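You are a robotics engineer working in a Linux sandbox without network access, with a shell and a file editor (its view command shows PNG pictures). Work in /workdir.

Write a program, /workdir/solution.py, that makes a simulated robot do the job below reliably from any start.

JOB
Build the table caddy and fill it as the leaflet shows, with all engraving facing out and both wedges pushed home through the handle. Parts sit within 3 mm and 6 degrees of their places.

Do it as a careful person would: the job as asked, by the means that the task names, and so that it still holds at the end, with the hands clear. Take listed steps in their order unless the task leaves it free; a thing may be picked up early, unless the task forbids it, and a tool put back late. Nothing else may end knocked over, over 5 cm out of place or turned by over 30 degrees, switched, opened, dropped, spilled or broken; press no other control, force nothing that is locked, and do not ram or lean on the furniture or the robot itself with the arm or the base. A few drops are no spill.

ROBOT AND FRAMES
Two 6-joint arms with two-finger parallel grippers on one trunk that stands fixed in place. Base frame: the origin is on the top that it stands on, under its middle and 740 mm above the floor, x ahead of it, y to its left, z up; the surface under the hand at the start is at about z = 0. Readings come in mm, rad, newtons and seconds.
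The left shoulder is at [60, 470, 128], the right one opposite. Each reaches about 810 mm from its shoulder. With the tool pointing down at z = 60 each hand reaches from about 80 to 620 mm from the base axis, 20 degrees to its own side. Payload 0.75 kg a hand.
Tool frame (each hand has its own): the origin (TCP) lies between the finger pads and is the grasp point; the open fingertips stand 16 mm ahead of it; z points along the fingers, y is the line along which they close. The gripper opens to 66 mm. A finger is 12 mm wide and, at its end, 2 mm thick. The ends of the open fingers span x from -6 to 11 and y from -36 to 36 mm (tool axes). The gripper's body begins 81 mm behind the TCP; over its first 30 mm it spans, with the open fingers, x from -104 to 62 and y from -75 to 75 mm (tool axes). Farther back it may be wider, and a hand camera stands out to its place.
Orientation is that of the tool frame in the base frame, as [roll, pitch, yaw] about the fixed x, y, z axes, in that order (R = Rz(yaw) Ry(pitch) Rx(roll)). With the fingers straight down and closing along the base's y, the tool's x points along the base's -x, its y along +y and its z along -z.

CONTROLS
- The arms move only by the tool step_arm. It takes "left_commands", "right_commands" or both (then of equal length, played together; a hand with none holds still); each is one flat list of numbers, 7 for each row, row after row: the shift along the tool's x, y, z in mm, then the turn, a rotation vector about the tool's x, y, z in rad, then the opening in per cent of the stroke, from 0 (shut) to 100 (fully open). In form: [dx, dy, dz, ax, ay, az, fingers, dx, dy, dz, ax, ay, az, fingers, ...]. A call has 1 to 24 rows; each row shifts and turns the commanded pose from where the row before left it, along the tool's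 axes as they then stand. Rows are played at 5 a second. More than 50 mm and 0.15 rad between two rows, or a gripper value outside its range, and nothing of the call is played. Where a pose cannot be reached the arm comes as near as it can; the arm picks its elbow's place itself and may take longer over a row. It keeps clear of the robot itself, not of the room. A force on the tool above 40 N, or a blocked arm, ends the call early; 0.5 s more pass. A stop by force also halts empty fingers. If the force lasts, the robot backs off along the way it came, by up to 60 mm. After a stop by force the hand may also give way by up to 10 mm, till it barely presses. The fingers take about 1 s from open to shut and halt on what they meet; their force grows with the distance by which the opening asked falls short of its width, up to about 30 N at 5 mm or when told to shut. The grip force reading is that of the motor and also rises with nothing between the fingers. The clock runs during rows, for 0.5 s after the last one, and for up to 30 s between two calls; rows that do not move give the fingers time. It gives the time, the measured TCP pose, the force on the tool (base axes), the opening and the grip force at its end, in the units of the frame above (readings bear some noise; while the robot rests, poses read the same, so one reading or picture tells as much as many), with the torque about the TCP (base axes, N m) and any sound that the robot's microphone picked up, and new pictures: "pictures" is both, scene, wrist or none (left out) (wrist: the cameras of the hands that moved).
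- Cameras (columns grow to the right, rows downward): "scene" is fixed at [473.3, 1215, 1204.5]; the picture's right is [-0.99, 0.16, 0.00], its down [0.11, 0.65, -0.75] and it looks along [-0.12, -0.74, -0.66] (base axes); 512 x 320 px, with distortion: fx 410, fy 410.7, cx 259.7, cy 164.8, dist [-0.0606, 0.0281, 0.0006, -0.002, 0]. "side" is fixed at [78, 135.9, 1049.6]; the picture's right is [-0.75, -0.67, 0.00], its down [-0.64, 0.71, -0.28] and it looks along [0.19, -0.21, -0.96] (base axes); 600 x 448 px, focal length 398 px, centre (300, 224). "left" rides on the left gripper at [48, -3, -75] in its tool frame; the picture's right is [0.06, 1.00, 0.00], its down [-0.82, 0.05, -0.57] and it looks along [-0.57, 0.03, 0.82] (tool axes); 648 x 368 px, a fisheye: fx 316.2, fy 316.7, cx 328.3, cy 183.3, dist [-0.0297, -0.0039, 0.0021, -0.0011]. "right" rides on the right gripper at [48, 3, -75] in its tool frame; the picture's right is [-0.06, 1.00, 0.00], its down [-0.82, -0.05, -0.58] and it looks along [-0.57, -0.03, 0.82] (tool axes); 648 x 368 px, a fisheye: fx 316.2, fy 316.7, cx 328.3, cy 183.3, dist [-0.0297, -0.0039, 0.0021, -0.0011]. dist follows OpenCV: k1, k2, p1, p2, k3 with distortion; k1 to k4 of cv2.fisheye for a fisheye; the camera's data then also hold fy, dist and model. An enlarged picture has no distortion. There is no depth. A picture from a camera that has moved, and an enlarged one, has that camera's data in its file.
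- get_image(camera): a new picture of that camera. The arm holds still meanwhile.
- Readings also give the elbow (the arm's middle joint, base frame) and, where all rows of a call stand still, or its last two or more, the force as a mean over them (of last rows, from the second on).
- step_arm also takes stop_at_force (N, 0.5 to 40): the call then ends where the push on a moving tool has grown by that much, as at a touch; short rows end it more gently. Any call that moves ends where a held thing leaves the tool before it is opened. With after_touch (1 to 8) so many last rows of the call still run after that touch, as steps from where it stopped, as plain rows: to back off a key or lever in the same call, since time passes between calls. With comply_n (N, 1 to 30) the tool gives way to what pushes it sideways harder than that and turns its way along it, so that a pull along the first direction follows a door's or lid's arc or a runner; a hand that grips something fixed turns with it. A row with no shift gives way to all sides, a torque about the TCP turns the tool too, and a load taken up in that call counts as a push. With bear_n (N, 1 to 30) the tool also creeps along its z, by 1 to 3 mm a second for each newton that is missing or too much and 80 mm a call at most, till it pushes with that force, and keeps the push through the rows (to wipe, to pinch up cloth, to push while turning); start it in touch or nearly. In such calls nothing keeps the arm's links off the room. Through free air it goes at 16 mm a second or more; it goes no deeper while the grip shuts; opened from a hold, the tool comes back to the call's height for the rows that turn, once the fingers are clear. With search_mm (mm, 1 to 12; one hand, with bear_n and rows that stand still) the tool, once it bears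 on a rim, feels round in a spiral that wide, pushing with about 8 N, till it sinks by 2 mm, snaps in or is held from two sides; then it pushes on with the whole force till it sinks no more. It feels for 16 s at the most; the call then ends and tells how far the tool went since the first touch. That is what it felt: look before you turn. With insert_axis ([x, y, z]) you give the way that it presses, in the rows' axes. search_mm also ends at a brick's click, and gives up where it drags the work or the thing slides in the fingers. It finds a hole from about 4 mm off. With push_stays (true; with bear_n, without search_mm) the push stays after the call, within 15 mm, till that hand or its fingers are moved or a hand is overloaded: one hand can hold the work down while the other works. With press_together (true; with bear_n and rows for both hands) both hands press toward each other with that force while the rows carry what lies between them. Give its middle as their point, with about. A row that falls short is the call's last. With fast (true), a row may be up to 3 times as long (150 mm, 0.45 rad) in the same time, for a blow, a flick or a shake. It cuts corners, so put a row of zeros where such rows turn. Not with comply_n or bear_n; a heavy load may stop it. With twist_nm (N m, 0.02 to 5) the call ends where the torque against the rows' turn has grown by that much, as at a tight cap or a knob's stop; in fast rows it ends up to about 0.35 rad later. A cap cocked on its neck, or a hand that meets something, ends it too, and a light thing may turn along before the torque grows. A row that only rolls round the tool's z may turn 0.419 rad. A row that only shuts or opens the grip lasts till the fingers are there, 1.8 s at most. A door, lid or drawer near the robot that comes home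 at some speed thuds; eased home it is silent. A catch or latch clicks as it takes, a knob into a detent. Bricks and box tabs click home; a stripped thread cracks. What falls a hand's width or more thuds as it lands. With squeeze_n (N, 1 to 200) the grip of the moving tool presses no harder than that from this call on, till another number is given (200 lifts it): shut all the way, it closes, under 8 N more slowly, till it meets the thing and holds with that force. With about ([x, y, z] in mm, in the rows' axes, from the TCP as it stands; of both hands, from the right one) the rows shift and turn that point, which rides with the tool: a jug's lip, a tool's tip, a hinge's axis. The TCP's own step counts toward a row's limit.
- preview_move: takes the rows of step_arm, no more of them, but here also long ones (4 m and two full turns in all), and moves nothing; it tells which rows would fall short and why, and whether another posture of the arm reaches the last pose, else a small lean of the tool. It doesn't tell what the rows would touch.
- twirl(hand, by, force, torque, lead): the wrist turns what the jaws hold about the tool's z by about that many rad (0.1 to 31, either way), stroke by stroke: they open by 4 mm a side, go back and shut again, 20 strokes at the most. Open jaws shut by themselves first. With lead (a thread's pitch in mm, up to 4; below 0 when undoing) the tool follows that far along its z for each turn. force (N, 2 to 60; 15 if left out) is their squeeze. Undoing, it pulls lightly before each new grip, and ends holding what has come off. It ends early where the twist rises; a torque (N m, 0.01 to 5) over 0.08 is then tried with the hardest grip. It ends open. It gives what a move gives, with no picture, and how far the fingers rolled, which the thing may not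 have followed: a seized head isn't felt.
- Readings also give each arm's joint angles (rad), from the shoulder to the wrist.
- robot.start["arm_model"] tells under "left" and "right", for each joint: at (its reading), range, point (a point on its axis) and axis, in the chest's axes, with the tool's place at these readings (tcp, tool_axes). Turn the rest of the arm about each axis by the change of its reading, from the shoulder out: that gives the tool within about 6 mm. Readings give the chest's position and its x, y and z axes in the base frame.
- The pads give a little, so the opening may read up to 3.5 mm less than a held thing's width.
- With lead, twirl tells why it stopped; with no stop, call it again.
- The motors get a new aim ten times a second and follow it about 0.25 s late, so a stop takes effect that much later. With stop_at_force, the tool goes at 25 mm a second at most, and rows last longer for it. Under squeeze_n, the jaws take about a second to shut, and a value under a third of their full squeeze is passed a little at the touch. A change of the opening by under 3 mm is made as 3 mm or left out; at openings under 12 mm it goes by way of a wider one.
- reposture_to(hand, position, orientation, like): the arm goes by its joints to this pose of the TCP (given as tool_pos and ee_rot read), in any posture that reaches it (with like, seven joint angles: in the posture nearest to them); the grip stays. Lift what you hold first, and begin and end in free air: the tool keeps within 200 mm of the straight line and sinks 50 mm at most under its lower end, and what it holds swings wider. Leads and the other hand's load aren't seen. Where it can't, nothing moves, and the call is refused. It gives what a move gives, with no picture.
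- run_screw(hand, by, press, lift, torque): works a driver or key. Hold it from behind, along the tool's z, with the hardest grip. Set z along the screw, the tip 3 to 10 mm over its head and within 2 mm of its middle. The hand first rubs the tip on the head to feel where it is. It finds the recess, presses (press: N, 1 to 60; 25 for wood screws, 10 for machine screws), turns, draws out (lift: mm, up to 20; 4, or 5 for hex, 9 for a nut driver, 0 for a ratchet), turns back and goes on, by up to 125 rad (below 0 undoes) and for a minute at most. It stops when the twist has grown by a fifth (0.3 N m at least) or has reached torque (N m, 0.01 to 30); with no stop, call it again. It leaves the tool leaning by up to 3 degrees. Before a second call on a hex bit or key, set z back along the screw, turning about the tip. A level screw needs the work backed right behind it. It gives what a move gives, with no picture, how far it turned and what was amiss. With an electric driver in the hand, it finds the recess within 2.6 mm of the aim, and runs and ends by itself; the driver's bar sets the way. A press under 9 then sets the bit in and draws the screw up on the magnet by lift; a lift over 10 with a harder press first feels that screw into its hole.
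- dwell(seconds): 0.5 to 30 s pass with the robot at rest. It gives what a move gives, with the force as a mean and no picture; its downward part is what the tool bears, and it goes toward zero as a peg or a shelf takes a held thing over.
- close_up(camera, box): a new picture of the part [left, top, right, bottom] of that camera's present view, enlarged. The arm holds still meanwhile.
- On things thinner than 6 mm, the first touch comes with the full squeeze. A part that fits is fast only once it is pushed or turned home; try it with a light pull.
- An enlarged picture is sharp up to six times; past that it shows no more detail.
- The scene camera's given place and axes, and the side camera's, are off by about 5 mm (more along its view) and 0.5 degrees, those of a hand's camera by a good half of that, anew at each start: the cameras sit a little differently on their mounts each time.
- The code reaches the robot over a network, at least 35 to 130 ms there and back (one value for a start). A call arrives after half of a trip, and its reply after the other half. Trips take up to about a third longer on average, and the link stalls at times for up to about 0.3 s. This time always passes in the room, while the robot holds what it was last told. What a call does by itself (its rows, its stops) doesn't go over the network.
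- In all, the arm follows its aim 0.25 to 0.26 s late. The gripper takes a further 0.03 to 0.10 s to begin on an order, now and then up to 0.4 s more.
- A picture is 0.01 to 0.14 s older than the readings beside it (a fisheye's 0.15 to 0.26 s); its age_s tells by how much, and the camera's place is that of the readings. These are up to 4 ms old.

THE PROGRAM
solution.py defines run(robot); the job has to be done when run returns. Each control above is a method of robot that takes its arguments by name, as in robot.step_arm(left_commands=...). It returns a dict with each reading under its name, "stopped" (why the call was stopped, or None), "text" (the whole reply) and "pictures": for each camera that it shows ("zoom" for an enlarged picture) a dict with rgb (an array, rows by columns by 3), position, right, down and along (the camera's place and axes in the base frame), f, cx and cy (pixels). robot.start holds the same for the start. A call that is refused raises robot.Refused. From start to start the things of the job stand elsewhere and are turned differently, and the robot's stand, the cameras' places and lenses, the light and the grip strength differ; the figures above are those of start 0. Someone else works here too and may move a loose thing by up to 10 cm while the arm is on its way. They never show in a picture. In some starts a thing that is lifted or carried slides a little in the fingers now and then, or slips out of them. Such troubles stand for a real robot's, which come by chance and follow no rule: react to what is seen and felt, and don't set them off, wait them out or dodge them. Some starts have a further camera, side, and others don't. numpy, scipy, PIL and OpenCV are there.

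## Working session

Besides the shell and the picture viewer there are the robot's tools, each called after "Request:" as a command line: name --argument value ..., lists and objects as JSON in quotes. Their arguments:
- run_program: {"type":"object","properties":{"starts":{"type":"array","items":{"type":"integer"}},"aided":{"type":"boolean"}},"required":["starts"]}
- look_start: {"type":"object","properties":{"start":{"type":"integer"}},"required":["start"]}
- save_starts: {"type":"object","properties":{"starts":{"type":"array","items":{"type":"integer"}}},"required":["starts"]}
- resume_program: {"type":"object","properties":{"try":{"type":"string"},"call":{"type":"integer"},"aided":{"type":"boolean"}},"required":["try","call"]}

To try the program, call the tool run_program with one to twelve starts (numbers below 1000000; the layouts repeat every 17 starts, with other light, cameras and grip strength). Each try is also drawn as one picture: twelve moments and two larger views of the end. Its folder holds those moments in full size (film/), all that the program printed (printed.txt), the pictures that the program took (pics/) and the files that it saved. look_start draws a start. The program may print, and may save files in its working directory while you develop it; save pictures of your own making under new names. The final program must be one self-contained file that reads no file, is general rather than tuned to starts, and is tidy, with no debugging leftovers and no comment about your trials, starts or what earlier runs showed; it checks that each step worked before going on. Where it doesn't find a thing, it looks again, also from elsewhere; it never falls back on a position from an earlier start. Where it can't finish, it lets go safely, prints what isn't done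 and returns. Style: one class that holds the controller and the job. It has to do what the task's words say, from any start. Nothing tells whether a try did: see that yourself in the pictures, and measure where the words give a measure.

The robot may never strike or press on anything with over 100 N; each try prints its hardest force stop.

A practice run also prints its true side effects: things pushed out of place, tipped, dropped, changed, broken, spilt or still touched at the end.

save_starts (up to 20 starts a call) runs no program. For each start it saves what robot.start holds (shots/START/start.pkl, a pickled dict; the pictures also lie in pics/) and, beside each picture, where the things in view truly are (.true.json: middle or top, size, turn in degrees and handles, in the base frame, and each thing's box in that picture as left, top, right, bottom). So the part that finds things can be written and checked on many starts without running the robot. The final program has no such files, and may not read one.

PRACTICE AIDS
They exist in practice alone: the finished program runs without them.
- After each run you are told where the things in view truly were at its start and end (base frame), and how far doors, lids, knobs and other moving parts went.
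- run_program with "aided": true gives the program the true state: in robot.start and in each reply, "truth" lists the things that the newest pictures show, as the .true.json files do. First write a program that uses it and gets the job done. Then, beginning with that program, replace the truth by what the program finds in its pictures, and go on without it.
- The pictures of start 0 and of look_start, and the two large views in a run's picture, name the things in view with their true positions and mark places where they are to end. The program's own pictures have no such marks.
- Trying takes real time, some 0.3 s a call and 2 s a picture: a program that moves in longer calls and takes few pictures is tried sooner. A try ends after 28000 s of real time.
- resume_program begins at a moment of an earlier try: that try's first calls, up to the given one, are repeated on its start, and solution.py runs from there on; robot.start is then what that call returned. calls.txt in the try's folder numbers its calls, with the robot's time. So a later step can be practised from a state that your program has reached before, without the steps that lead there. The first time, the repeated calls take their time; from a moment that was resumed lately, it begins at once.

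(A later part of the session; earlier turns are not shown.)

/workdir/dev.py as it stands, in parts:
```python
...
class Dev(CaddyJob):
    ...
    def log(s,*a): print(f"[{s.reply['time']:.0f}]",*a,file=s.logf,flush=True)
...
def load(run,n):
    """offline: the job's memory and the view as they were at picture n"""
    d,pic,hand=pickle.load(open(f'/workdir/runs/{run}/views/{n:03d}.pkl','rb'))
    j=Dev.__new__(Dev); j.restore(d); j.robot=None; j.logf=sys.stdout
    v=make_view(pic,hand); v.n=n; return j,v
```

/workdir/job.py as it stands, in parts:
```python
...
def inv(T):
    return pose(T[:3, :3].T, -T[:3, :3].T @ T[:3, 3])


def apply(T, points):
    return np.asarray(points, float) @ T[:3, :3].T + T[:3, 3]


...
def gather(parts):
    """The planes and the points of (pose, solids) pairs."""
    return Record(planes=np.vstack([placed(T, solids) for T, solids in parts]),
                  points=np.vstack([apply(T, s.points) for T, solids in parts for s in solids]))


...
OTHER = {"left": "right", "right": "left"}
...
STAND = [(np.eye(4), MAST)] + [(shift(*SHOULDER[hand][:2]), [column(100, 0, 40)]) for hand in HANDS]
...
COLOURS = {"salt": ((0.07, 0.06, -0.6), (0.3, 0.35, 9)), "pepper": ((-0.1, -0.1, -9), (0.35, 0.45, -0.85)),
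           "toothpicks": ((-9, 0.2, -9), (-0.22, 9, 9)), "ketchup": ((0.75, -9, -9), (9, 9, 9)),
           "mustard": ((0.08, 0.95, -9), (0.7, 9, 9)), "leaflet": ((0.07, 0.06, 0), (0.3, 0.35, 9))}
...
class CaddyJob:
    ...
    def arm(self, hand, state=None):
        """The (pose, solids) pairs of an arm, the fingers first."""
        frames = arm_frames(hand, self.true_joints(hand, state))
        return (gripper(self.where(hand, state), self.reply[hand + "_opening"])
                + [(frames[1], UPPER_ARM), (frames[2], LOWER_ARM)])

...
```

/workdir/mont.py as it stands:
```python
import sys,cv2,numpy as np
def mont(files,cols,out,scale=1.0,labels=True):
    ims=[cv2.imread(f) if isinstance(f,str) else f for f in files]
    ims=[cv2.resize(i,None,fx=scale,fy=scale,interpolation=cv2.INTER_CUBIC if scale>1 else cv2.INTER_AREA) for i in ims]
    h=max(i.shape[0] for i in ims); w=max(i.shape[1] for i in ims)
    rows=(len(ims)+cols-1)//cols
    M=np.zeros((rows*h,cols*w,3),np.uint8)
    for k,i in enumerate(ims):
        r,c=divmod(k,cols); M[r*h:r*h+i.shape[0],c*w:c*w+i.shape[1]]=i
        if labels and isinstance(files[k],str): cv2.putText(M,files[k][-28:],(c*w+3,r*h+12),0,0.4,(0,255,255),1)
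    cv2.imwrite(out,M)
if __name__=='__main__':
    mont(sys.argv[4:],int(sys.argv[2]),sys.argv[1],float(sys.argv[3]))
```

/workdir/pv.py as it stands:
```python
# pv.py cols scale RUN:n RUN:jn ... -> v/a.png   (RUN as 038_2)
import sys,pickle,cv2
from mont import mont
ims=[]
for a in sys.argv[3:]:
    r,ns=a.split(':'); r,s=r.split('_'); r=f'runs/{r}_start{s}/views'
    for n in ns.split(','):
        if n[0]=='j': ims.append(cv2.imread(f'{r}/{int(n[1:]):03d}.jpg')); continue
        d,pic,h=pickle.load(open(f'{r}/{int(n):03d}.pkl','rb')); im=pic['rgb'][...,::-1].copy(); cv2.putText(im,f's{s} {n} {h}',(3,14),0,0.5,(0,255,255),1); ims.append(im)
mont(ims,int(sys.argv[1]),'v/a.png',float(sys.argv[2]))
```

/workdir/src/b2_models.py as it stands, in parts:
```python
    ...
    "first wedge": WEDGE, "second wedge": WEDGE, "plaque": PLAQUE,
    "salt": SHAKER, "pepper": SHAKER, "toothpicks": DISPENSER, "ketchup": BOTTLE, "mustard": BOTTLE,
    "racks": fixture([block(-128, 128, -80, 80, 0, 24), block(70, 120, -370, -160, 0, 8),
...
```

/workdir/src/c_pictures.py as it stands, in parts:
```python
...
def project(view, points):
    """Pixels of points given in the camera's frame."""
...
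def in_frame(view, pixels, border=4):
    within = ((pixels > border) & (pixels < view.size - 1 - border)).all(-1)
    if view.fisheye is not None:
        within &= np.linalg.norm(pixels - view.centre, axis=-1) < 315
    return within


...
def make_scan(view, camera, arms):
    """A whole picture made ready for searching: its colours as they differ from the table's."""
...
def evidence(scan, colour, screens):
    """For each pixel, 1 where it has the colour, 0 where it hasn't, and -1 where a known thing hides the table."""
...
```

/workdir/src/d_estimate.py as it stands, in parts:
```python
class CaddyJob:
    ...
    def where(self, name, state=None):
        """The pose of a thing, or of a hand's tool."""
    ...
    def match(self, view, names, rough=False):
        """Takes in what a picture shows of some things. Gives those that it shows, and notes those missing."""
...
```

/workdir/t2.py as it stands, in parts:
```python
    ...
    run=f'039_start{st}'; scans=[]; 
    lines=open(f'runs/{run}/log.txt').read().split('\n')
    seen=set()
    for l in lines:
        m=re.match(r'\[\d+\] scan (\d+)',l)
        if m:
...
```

View /workdir/runs/040_start3/film.png

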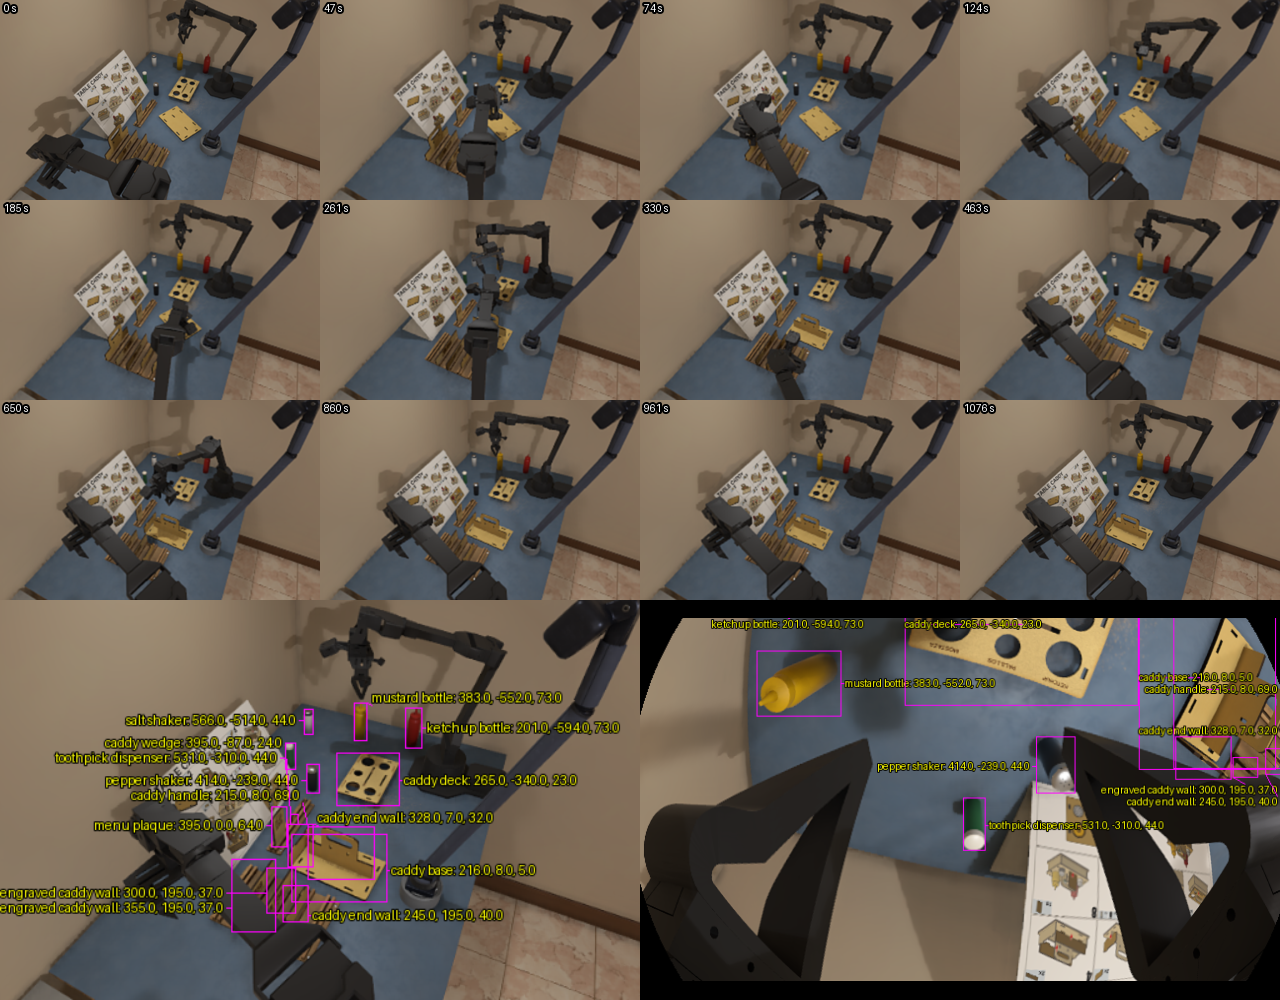

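```bash
cd /workdir && awk -F'[][]' '$2>=917 && $2<=1110' runs/040_start8/log.txt | grep -E "ENTER|SINK|NOTE|fit|GRASP|opening" | cut -c1-230 | head -50; awk -F'[][]' '$2>=1292 && $2<=1340' runs/040_start7/log.txt | grep -E "ENTER|SINK|NOTE|fit|GRASP|CHECK|SEARCH|miss" | cut -c1-200
```

```text
[926] fit 176 left rough {'plaque': (0.97, 156), 'second wedge': (1.0, 24)} 0.25s
[926] GRASP plaque 10.9 q [-45.  41.  50.  -7.  82.  46.] [-26.   8. 103. -10.  65.  68.] z [-0.01 -0.17 -0.98] [-0.   -0.17 -0.98] 0.0s
[931] fit 177 left rough {'plaque': (1.0, 74), 'second wedge': (0.5, 12)} 0.06s
[931] fit 177 left rough {'plaque': (1.0, 74)} 0.05s
[939] fit 178 left rough {'plaque': (0.99, 74), 'first wedge': (0.69, 16), 'second wedge': (0.67, 12)} 0.07s
[942] opening 4.4 32.6
[958] fit 179 left rough {'handle': (0.93, 69), 'plaque': (0.75, 72), 'deck': (0.98, 154)} 0.28s
[958] fit 179 left rough {'handle': (0.93, 69), 'plaque': (0.98, 47), 'deck': (0.98, 154)} 0.15s
[958] fit 180 right rough {'base': (0.94, 190), 'handle': (0.98, 106), 'plaque': (0.82, 135), 'deck': (0.9, 442)} 0.38s
[962] fit 181 left  {'handle': (0.92, 63), 'plaque': (0.74, 68), 'deck': (0.98, 154)} 0.09s
[962] fit 181 left rough {'handle': (0.92, 63), 'plaque': (0.98, 46), 'deck': (0.98, 153)} 0.28s
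[962] fit 182 right  {'base': (0.94, 164), 'handle': (0.94, 116), 'second end wall': (0.93, 22), 'plaque': (0.65, 141), 'deck': (0.95, 390)} 0.16s
[962] fit 182 right rough {'base': (0.94, 164), 'handle': (0.94, 116), 'second end wall': (0.93, 22), 'plaque': (0.82, 146), 'deck': (0.95, 390)} 0.33s
[969] fit 183 left rough {'plaque': (1.0, 46)} 0.04s
[978] ENTER plaque 16 -0.0 False [-1.3  0.6 -1.4 -1.1  0.6 -1.8] F [-3.1, 4.6, 8.8]
[983] ENTER plaque 16 0.0 False [-0.9  0.8 -1.6 -0.8  0.8 -1.7] F [-1.5, 1.5, 6.3]
[989] ENTER plaque 16 -0.0 True [-0.8  0.2 -1.8 -0.7  0.2 -1.9] F [-1.4, 2.2, 8.0]
[992] SINK plaque 10 True [ 2.8 -0.4  3.8  3.1 -0.4  3.9] F [1.1, 0.8, 14.4] base [ 224.   20. -179.]
[992] SINK plaque 0 False [ 5.  -1.1 13.6  5.3 -1.1 13.9] F [0.6, 2.3, 17.3] base [ 224.   20. -179.]
[998] ENTER plaque 16 0.0 True [-1.1  0.5 -1.9 -1.   0.5 -2. ] F [-3.1, 3.5, 6.4]
[1001] SINK plaque 10 True [ 2.8 -0.2  3.8  2.9 -0.2  3.9] F [1.8, 1.5, 13.5] base [ 224.   20. -179.]
[1002] SINK plaque 0 False [ 4.3 -0.8 13.4  4.5 -0.8 13.7] F [-0.1, 2.3, 17.0] base [ 224.   20. -179.]
[1002] NOTE the plaque can't be set down | step set_down
[1002] opening 4.4 32.9
[1003] fit 184 left rough {'plaque': (0.87, 46)} 0.04s
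[1013] ENTER plaque 16 -0.0 True [-0.9  2.  -6.3 -1.   2.  -7. ] F [-3.0, 1.7, -1.3]
[1014] SINK plaque 10 True [ 0.5  1.3 -1.3  0.5  1.3 -1.8] F [1.1, -0.1, 1.7] base [ 224.   20. -179.]
[1017] SINK plaque 0 True [ 0.2  1.4 -0.4  0.5  1.4 -0.9] F [1.2, 0.3, 4.5] base [ 224.   20. -179.]
[1036] fit 185 left rough {'plaque': (1.0, 72)} 0.18s
[1036] GRASP plaque 11.9 q [-31.  11.  98.  -0.  71.  60.] [-31.  11.  98.  -0.  71.  59.] z [-0.01 -0.   -1.  ] [-0.  0. -1.] 0.0s
[1042] fit 186 left rough {'plaque': (0.98, 52)} 0.04s
[1050] fit 187 left rough {'plaque': (1.0, 52)} 0.04s
[1053] opening 4.4 32.9
[1064] fit 188 left rough {'handle': (0.93, 58), 'plaque': (0.98, 41), 'deck': (0.98, 143)} 0.27s
[1064] fit 189 right rough {'base': (0.96, 117), 'handle': (0.78, 114), 'first end wall': (0.79, 14), 'plaque': (0.98, 123), 'deck': (0.96, 468)} 0.45s
[1064] fit 189 right rough {'base': (0.96, 117), 'handle': (0.85, 116), 'first end wall': (0.79, 14), 'plaque': (0.97, 124), 'deck': (0.96, 467)} 0.25s
[1068] fit 190 left  {'handle': (0.92, 62), 'plaque': (1.0, 41), 'deck': (0.98, 142)} 0.13s
[1068] fit 191 right  {'base': (0.91, 158), 'handle': (0.97, 109), 'second end wall': (0.9, 16), 'plaque': (0.86, 139), 'deck': (0.95, 497)} 0.18s
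[1074] fit 192 left rough {'plaque': (1.0, 41)} 0.04s
[1083] ENTER plaque 16 -0.0 False [-1.   0.7 -1.4 -0.7  0.7 -1.6] F [-3.1, 4.1, 8.7]
[1092] ENTER plaque 16 0.0 False [-1.5  0.6 -1.5 -1.4  0.6 -1.7] F [-3.9, 2.9, 7.5]
[1097] ENTER plaque 16 -0.0 True [-0.8  0.9 -6.5 -1.   0.9 -7. ] F [-0.6, 0.5, 1.0]
[1098] SINK plaque 10 True [ 0.   0.7 -3.   0.2  0.7 -3.4] F [2.5, -0.4, 1.6] base [ 224.   20. -179.]
[1101] SINK plaque 0 True [ 0.2  0.8 -0.3  0.4  0.8 -0.6] F [-0.1, 0.9, 4.8] base [ 224.   20. -179.]
[1302] fit 225 right rough {'pepper': (0.93, 110)} 0.22s
[1302] CHECK pepper 0 True [ 188.5 -206.2   43.8]
[1302] GRASP pepper 9.9 q [ 64.  -4. 124.  -0.  60.  -1.] [ 80.  36.  62.   0.  82. -59.] z [ 0. -0. -1.] [-0.  0. -1.] 0.5s
[1311] fit 226 right rough {'pepper': (0.3, 110)} 0.17s
[1311] fit 226 right rough {'pepper': (0.3, 110)} 0.09s
[1311] fit 226 right rough {} 0.01s
[1311] NOTE the pepper isn't where it was | step fetch pick pick close_on look
[1318] fit 227 right rough {'pepper': (0.92, 110)} 0.16s
[1318] CHECK pepper 0 True [ 188.6 -205.9   43.8]
[1318] GRASP pepper 9.9 q [ 64.  -4. 124.  -0.  60.  -1.] [ 80.  36.  62.   0.  82. -59.] z [ 0. -0. -1.] [-0.  0. -1.] 0.5s
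[1326] fit 228 right rough {'pepper': (0.53, 110)} 0.16s
[1326] fit 228 right rough {'pepper': (0.55, 110)} 0.08s
[1326] fit 228 right rough {} 0.00s
[1331]       miss 2.49
[1334]       miss 1.43
[1334] fit 229 right rough {'pepper': (0.55, 110)} 0.23s
[1334] fit 229 right rough {'pepper': (0.6, 110)} 0.06s
[1334] fit 229 right rough {} 0.00s
[1334]       miss 0.54
```

```bash
cd /workdir && grep -E "scan " runs/040_start14/log.txt | head -14 | cut -c1-60; cat > t3.py <<'E'
from dev import *
from mont import mont
import re
run='040_start14'; ims=[]
for l in open(f'runs/{run}/log.txt'):
    m=re.match(r'\[\d+\] scan (\d+)',l)
    if m:
        j,v=load(run,int(m[1])); own=j.arm(v.hand); cam=j.where(v.hand+' camera')
        p=project(v,apply(inv(cam),[267,-444,30]))
        if in_frame(v,p,30) and np.linalg.norm(cam[:3,3]-[267,-444,30])<450:
            sc=make_scan(v,cam,gather(own[:2]+own[3:]+j.arm(OTHER[v.hand])).planes)
            x,y=p.astype(int); print(m[1],v.rgb[y,x].round(),sc.tones[y,x].round(2), (np.log(v.rgb[y,x]+6)@np.float32([[1, 0, 0], [-1, 1, 1], [0, -1, 0]])-sc.tones[y,x]).round(2))
            a=v.rgb[...,::-1].astype(np.uint8); mk=evidence(sc,COLOURS['toothpicks'],gather(STAND).planes)
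            b=np.repeat(((mk+1)*127).astype(np.uint8)[...,None],3,2)
            for im in (a,b): ims.append(cv2.resize(np.pad(im,((50,50),(50,50),(0,0)))[y:y+100,x:x+100],None,fx=2,fy=2))
mont(ims[:12],6,'v/a.png',1)
E
python3 t3.py
```

```text
[9] scan 1 ((215, -100), 'right')
[11] scan 2 ((220, 0), 'right')
[69] scan 11 ((330, 245), 'left')
[72] scan 12 ((430, 120), 'left')
[74] scan 13 ((330, 20), 'left')
[88] scan 16 ((200, -120), 'right')
[92] scan 17 ((400, -100), 'right')
[96] scan 18 ((520, -230), 'right')
[102] scan 19 ((570, -400), 'right')
[104] scan 20 ((420, -520), 'right')
[112] scan 21 ((220, -520), 'right')
[122] scan 22 ((330, -300), 'right')
[150] scan 27 (array([ 462.1 , -372.26]),)
[154] scan 28 (array([ 449.73, -171.75]),)Traceback (most recent call last):
  File "/workdir/t3.py", line 16, in <module>
    mont(ims[:12],6,'v/a.png',1)
    ~~~~^^^^^^^^^^^^^^^^^^^^^^^^
  File "/workdir/mont.py", line 5, in mont
    h=max(i.shape[0] for i in ims); w=max(i.shape[1] for i in ims)
ValueError: max() iterable argument is empty
```

View /workdir/v/a.png

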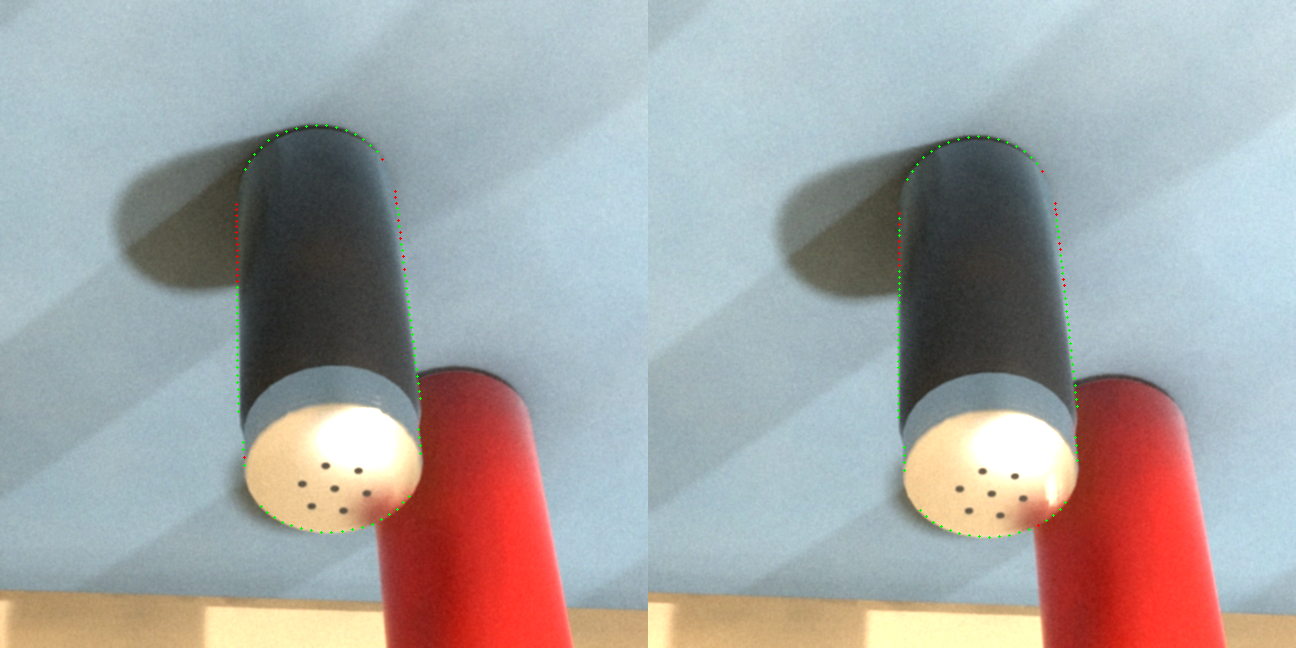

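```bash
cd /workdir && cat > t3.py <<'E'
from dev import *
from mont import mont
import re
ims=[]
for st in (14,1,13):
  run=f'040_start{st}'; pts=[]
  for l in open(f'runs/{run}/log.txt'):
    m=re.match(r'\[\d+\] scan (\d+) \(\(',l)
    if m and int(m[1])>5:
        j,v=load(run,int(m[1])); own=j.arm(v.hand); cam=j.where(v.hand+' camera')
        sc=make_scan(v,cam,gather(own[:2]+own[3:]+j.arm(OTHER[v.hand])).planes); pts.append(sc.ends[sc.free])
  p=np.vstack(pts); c=np.histogram2d(p[:,0],p[:,1],(range(80,700,50),range(-650,351,50)))[0]
  print(st); print(c.astype(int))
E
python3 t3.py; python3 pv.py 3 0.65 040_7:j226,j228,j229
```

```text
14
[[ 13  16  19  13  22  23  35  38  24  48  54  45  22  26  29  31   7   1   0   0]
 [ 18  21  25  25  29  24  48  27  28  38  53  68  79  53  46  32  36  13   6   5]
 [ 20  24  27  32  31  33  33  28  34  34  41  80  92  85  36  34  37  40  15   5]
 [ 21  26  32  33  32  28  32  40  47  38  51  66  95  88  77  34  33  40  41  23]
 [ 29  47  46  44  15  36  38  57  53  66  81  86  89  91  93  87  72  47  44  41]
 [ 35  63  69  53  61  66  75  71  86 109 103 106 100  80 102 108 107  70  55  45]
 [ 45  61  62  55  64  75 100 125 145 125 107  97  92 100 105  94  97  92  67  45]
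 [ 41  63  67  76  93 104 113 129 128 104  93  91  87  86  81  67  71  77  82  47]
 [ 56  74  81  91  95  97  88  91  85  73  74  60  63  66  64  58  57  58  56  44]
 [ 57  74  75  78  94  73  74  68  46  49  56  55  48  53  43  50  35  29  34  32]
 [ 40  52  63  62  65  59  64  59  33  33  39  48  46  45  37  37  27  21  16  18]
 [ 27  35  33  47  51  44  47  37  33  25  30  39  46  34  31  26  18  19   9   9]]
1
[[ 15  18  21  24  23  27  27  20  15  39  48  51  58  56  27  30   9   2   0   2]
 [ 18  22  25  28  30  26  26  24  18  35  39  66  82  92  57  34  35  16   7   5]
 [ 21  25  32  34  37  20  31  26  29  35  35  70  86  88  72  34  40  41  20   5]
 [ 22  29  33  39  27  29  33  38  46  40  68  88 106  90  81  44  40  41  44  30]
 [ 26  32  49  47  31  48  50  71  81  94 129 116  95  76  82  88  48  41  41  41]
 [ 32  42  77  80  70  74  79  97 118 147 116 109  81  75  89 101  81  46  37  36]
 [ 27  46  63  79  69  75 102 119 162 135 103  64  80  91 103  96 101  79  45  30]
 [ 26  48  60  80  75  80 101 132 127  95  73  68  69  77  82  88  87  93  65  26]
 [ 28  60  98  97  92 107 101  94  96  78  77  62  59  49  56  74  74  73  66  41]
 [ 39  67  79  83 103  87  84  73  61  51  59  64  47  45  41  58  54  59  47  40]
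 [ 36  58  69  78  86  76  71  69  39  37  38  51  44  39  39  28  32  35  37  35]
 [ 35  42  41  59  63  55  45  48  40  30  29  34  35  41  33  24  24  25  22  26]]
13
[[ 14  15  17  25  27  16  19  22  22  50  54  54  46  30  34  33  22   8   8   3]
 [ 15  21  24  27  33  11  28  24  33  38  49  59  64  80  59  46  44  27   7   5]
 [ 18  20  28  33  43  33  48  39  40  36  32  56  85  88  79  51  46  44  24   5]
 [ 18  26  29  33  39  65  73  85  52  40  39  61  88  96  95  58  36  43  40  32]
 [ 51  44  45  50  46  57  82  99  74  66  80  83  80  89  85  91  60  39  44  42]
 [ 38  34  63  68  89  67 119 126 132 101  70  71  72  59  83 102 104  55  40  36]
 [ 59  64  76  83  93  85 114 135 134 105  68  63  77  88  89  91  96  91  55  32]
 [ 48  66 105 124 122 102  99 117 119 104  89  82  74  81  76  81  81  84  74  34]
 [ 47  66 102 120 123 103  95  97  97  77  96  79  76  68  59  63  75  69  63  43]
 [ 25  52  82 103 102  81  77  66  55  63  76  77  62  49  52  52  41  62  50  39]
 [ 21  44  55  85  74  58  56  47  45  46  58  64  60  40  42  29  28  36  37  35]
 [ 20  32  54  62  53  44  42  27  25  27  40  53  41  44  34  24  19  19  31  27]]
```

View /workdir/v/a.png

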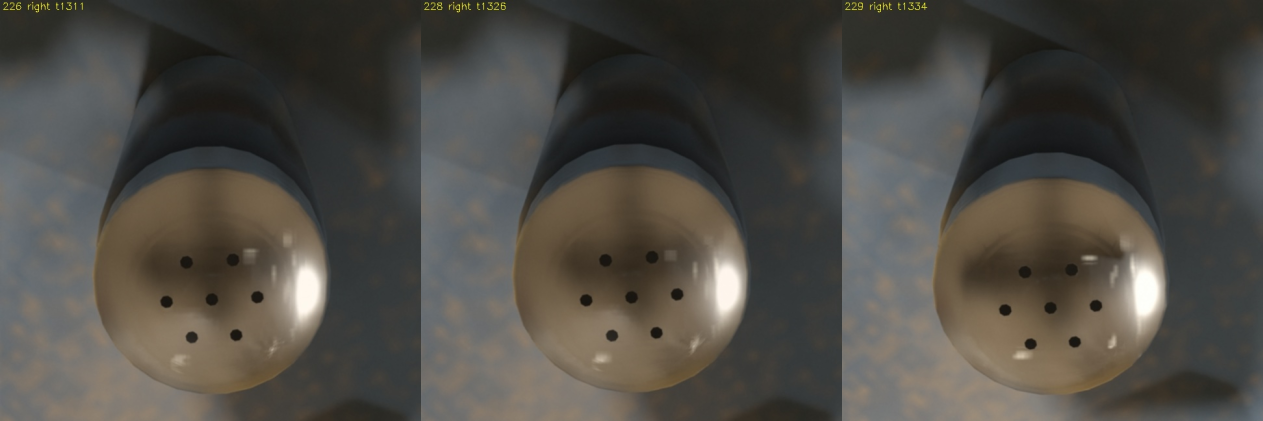

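```bash
cd /workdir && cat > t3.py <<'E'
from dev import *
from mont import mont
import re
run='040_start14'; ims=[]
for l in open(f'runs/{run}/log.txt'):
    m=re.match(r'\[\d+\] scan (\d+)',l)
    if m:
        j,v=load(run,int(m[1])); own=j.arm(v.hand); cam=j.where(v.hand+' camera')
        p=project(v,apply(inv(cam),[267,-444,30])); d=np.linalg.norm(cam[:3,3]-[267,-444,30])
        print(m[1],v.hand,cam[:3,3].round(),cam[:3,2],p.round(),round(d))
        if in_frame(v,p,5) and d<750:
            sc=make_scan(v,cam,gather(own[:2]+own[3:]+j.arm(OTHER[v.hand])).planes)
            x,y=p.astype(int); print('    ',v.rgb[y,x].round(),sc.tones[y,x].round(2))
            a=v.rgb[...,::-1].astype(np.uint8); mk=evidence(sc,COLOURS['toothpicks'],gather(STAND).planes)
            b=np.repeat(((mk.astype(int)+1)*127).astype(np.uint8)[...,None],3,2)
            for im in (a,b): ims.append(cv2.resize(np.pad(im,((50,50),(50,50),(0,0)))[y:y+100,x:x+100],None,fx=2,fy=2))
mont(ims[:12],6,'v/a.png',1)
E
python3 t3.py
```

```text
1 right [ 169. -210.  323.] [ 0.25  0.5  -0.83] [ 142. -118.] 388
2 right [ 181. -128.  319.] [ 0.23  0.56 -0.8 ] [ 142. -184.] 437
11 left [240. 318. 329.] [ 0.47 -0.33 -0.82] [ 67. 279.] 819
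12 left [327. 208. 319.] [ 0.49 -0.37 -0.79] [ 57. 249.] 716
     [35. 29. 24.] [ 0.23  0.21 -1.44]
13 left [211. 115. 319.] [ 0.54 -0.35 -0.77] [ 92. 236.] 632
     [36. 54. 26.] [-0.25  0.68 -0.91]
16 right [ 157. -231.  330.] [ 0.26  0.52 -0.81] [ 143. -108.] 384
17 right [ 313. -205.  325.] [ 0.42  0.45 -0.79] [ 190. -175.] 382
18 right [ 291. -276.  299.] [ 0.78  0.16 -0.6 ] [ 146. -129.] 318
19 right [ 411. -463.  329.] [ 0.64  0.24 -0.73] [ 407. -161.] 332
20 right [ 305. -505.  325.] [ 0.57 -0.09 -0.82] [381. -56.] 304
21 right [ 324. -422.  321.] [-0.44 -0.45 -0.78] [321.  27.] 297
     [216. 204. 181.] [0.17 0.2  0.64]
22 right [ 281. -410.  327.] [ 0.27  0.51 -0.82] [324. -47.] 299
27 right [ 345. -399.  327.] [ 0.57  0.11 -0.82] [292. -92.] 310
28 right [ 355. -245.  327.] [ 0.48  0.32 -0.82] [ 204. -153.] 368
30 left [235. 314. 329.] [ 0.1  -0.55 -0.83] [288. 368.] 816
31 right [ 249. -205.  327.] [ 0.37  0.44 -0.82] [ 166. -136.] 382
32 right [ 283. -172.  296.] [ 0.56  0.44 -0.7 ] [ 10. -82.] 381
33 right [ 302. -197.  321.] [ 0.35  0.64 -0.69] [ 546. -194.] 383
34 right [ 229. -299.  327.] [ 0.43  0.38 -0.82] [189. -62.] 332
35 right [ 200. -161.  326.] [ 0.28  0.5  -0.82] [ 149. -156.] 415
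36 right [ 354. -453.  325.] [ 0.57  0.01 -0.82] [337. -93.] 308
37 right [ 274. -147.  319.] [ 0.27  0.68 -0.68] [ 231. -271.] 414
38 left [243. 326. 330.] [-0.25 -0.5  -0.83] [478. 345.] 827
39 right [ 232. -170.  326.] [ 0.32  0.47 -0.82] [ 156. -153.] 405
40 left [262. 185. 328.] [ 0.36 -0.44 -0.82] [136. 301.] 696
     [26. 19. 15.] [ 0.32  0.28 -1.74]
41 left [308. 207. 321.] [ 0.43 -0.43 -0.79] [ 93. 271.] 715
     [40. 62. 33.] [-0.3   0.63 -0.83]
42 right [ 201. -130.  327.] [ 0.27  0.52 -0.81] [ 147. -171.] 437
43 left [349. 302. 329.] [ 0.51 -0.25 -0.82] [  3. 206.] 808
```

View /workdir/v/a.png

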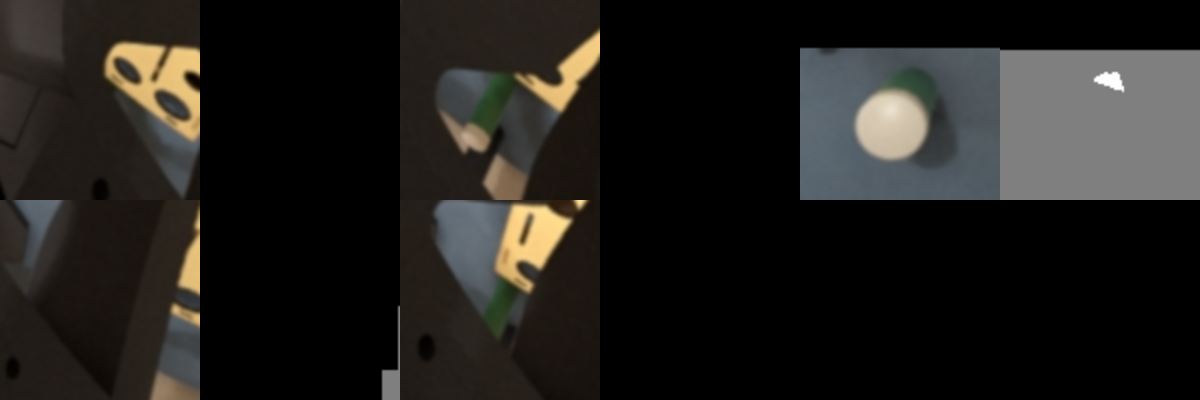

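```bash
cd /workdir && for f in runs/*/log.txt; do n=$(grep -c "opening" $f); d=$(grep -c "left the tool" $f); if [ $n -gt 0 ]; then echo "$(dirname $f | cut -d/ -f2):$n:$d"; fi; done | tr '\n' ' '; echo; grep -h "left the tool" runs/*/log.txt | cut -c1-400 | head; awk -F'[][]' '$2>=325 && $2<=375' runs/040_start3/log.txt | cut -c1-160 | tail -22; tail -n +225 runs/040_start3/calls.txt | head -3 | cut -c1-200
```

```text
015_start0:2:0 015_start14:2:0 016_start14:2:0 017_start14:1:0 018_start0:1:0 018_start14:1:0 020_start0:2:0 023_start0:5:0 023_start14:2:0 023_start3:2:0 024_start3:3:0 026_start0:3:0 026_start14:2:0 026_start3:5:0 030_start3:1:0 031_start0:5:0 031_start14:4:0 031_start3:5:0 032_start0:5:0 032_start14:4:0 032_start3:5:0 033_start0:4:0 033_start14:2:2 033_start3:7:0 034_start3:3:0 036_start0:5:0 036_start12:16:0 036_start3:13:0 039_start1:1:0 039_start11:1:0 039_start2:2:0 039_start5:2:0 039_start6:3:0 039_start7:2:0 040_start1:22:0 040_start13:21:0 040_start3:4:2 040_start7:20:0 040_start8:20:0 
[116] STOP stopped in row 21 (left hand): the held thing left the tool; the commanded pose is now the measured one ["left joints allow a turn about the tool's z of: [4.014, -1.92]", 'stopped in row 21 (left hand): the held thing left the tool; the commanded pose is now the measured one']
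RuntimeError: the left arm was stopped: stopped in row 21 (left hand): the held thing left the tool; the commanded pose is now the measured one
[348] STOP stopped in row 19 (left hand): the held thing left the tool; the commanded pose is now the measured one ["left joints allow a turn about the tool's z of: [1.92, -4.014]", 'stopped in row 19 (left hand): the held thing left the tool; the commanded pose is now the measured one']
[348] NOTE the left arm was stopped: stopped in row 19 (left hand): the held thing left the tool; the commanded pose is now the measured one | step set_in travel play
[338]       miss 0.69
[341] opening 4.4 33.1
[343] MARK held_first_end_wall call 159
[348] STOP stopped in row 19 (left hand): the held thing left the tool; the commanded pose is now the measured one ["left joints allow a turn about the tool's z
[348] NOTE the left arm was stopped: stopped in row 19 (left hand): the held thing left the tool; the commanded pose is now the measured one | step set_in trave
[348] MARK trouble160 call 160
[348] opening 0.0 24.1
[350] realign left 6.9 False
[352] watch left [-28, 20, 290, 0] False got -92 1 5146
[352] CHECK first end wall 30 False [  331.6    31.2 -5000. ]
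[352] watch left [-3, 20, 290, 0] False got -92 1 5146
[352] CHECK first end wall 55 False [  331.6    31.2 -5000. ]
[362] watch right [60, 20, 350, 0] True got 61 20 348
[362] fit 53 right rough {'base': (0.92, 316), 'handle': (0.95, 141), 'far long wall': (0.95, 186), 'near long wall': (0.9, 206), 'first wedge': (1.0, 24), 'sec
[362] scan 53 (array([331.6,   7.2]),)
[368] watch left [-49, 20, 350, 0] True got -50 20 341
[368] fit 54 left rough {'base': (0.9, 185), 'handle': (0.99, 196), 'far long wall': (0.93, 30), 'near long wall': (0.97, 96), 'first wedge': (0.85, 24), 'secon
[368] scan 54 (array([401.6,  77.2]),)
[374] watch right [58, 20, 350, 0] True got 58 20 348
[374] fit 55 right rough {'base': (0.94, 403), 'deck': (1.0, 28), 'handle': (0.96, 56), 'far long wall': (0.95, 205), 'near long wall': (0.9, 205), 'second wedg
[374] scan 55 (array([301.6, -82.8]),)
[374] SEARCH first end wall 0.54 [321.  18.   3.] -93 lying 3 1.2s
225 506.9 s get_image
226 516.1 s step_arm
227 519.3 s step_arm
```

```bash
cd /workdir && python3 pv.py 2 1 040_3:53,54,55,56
```

```text
(no output)
```

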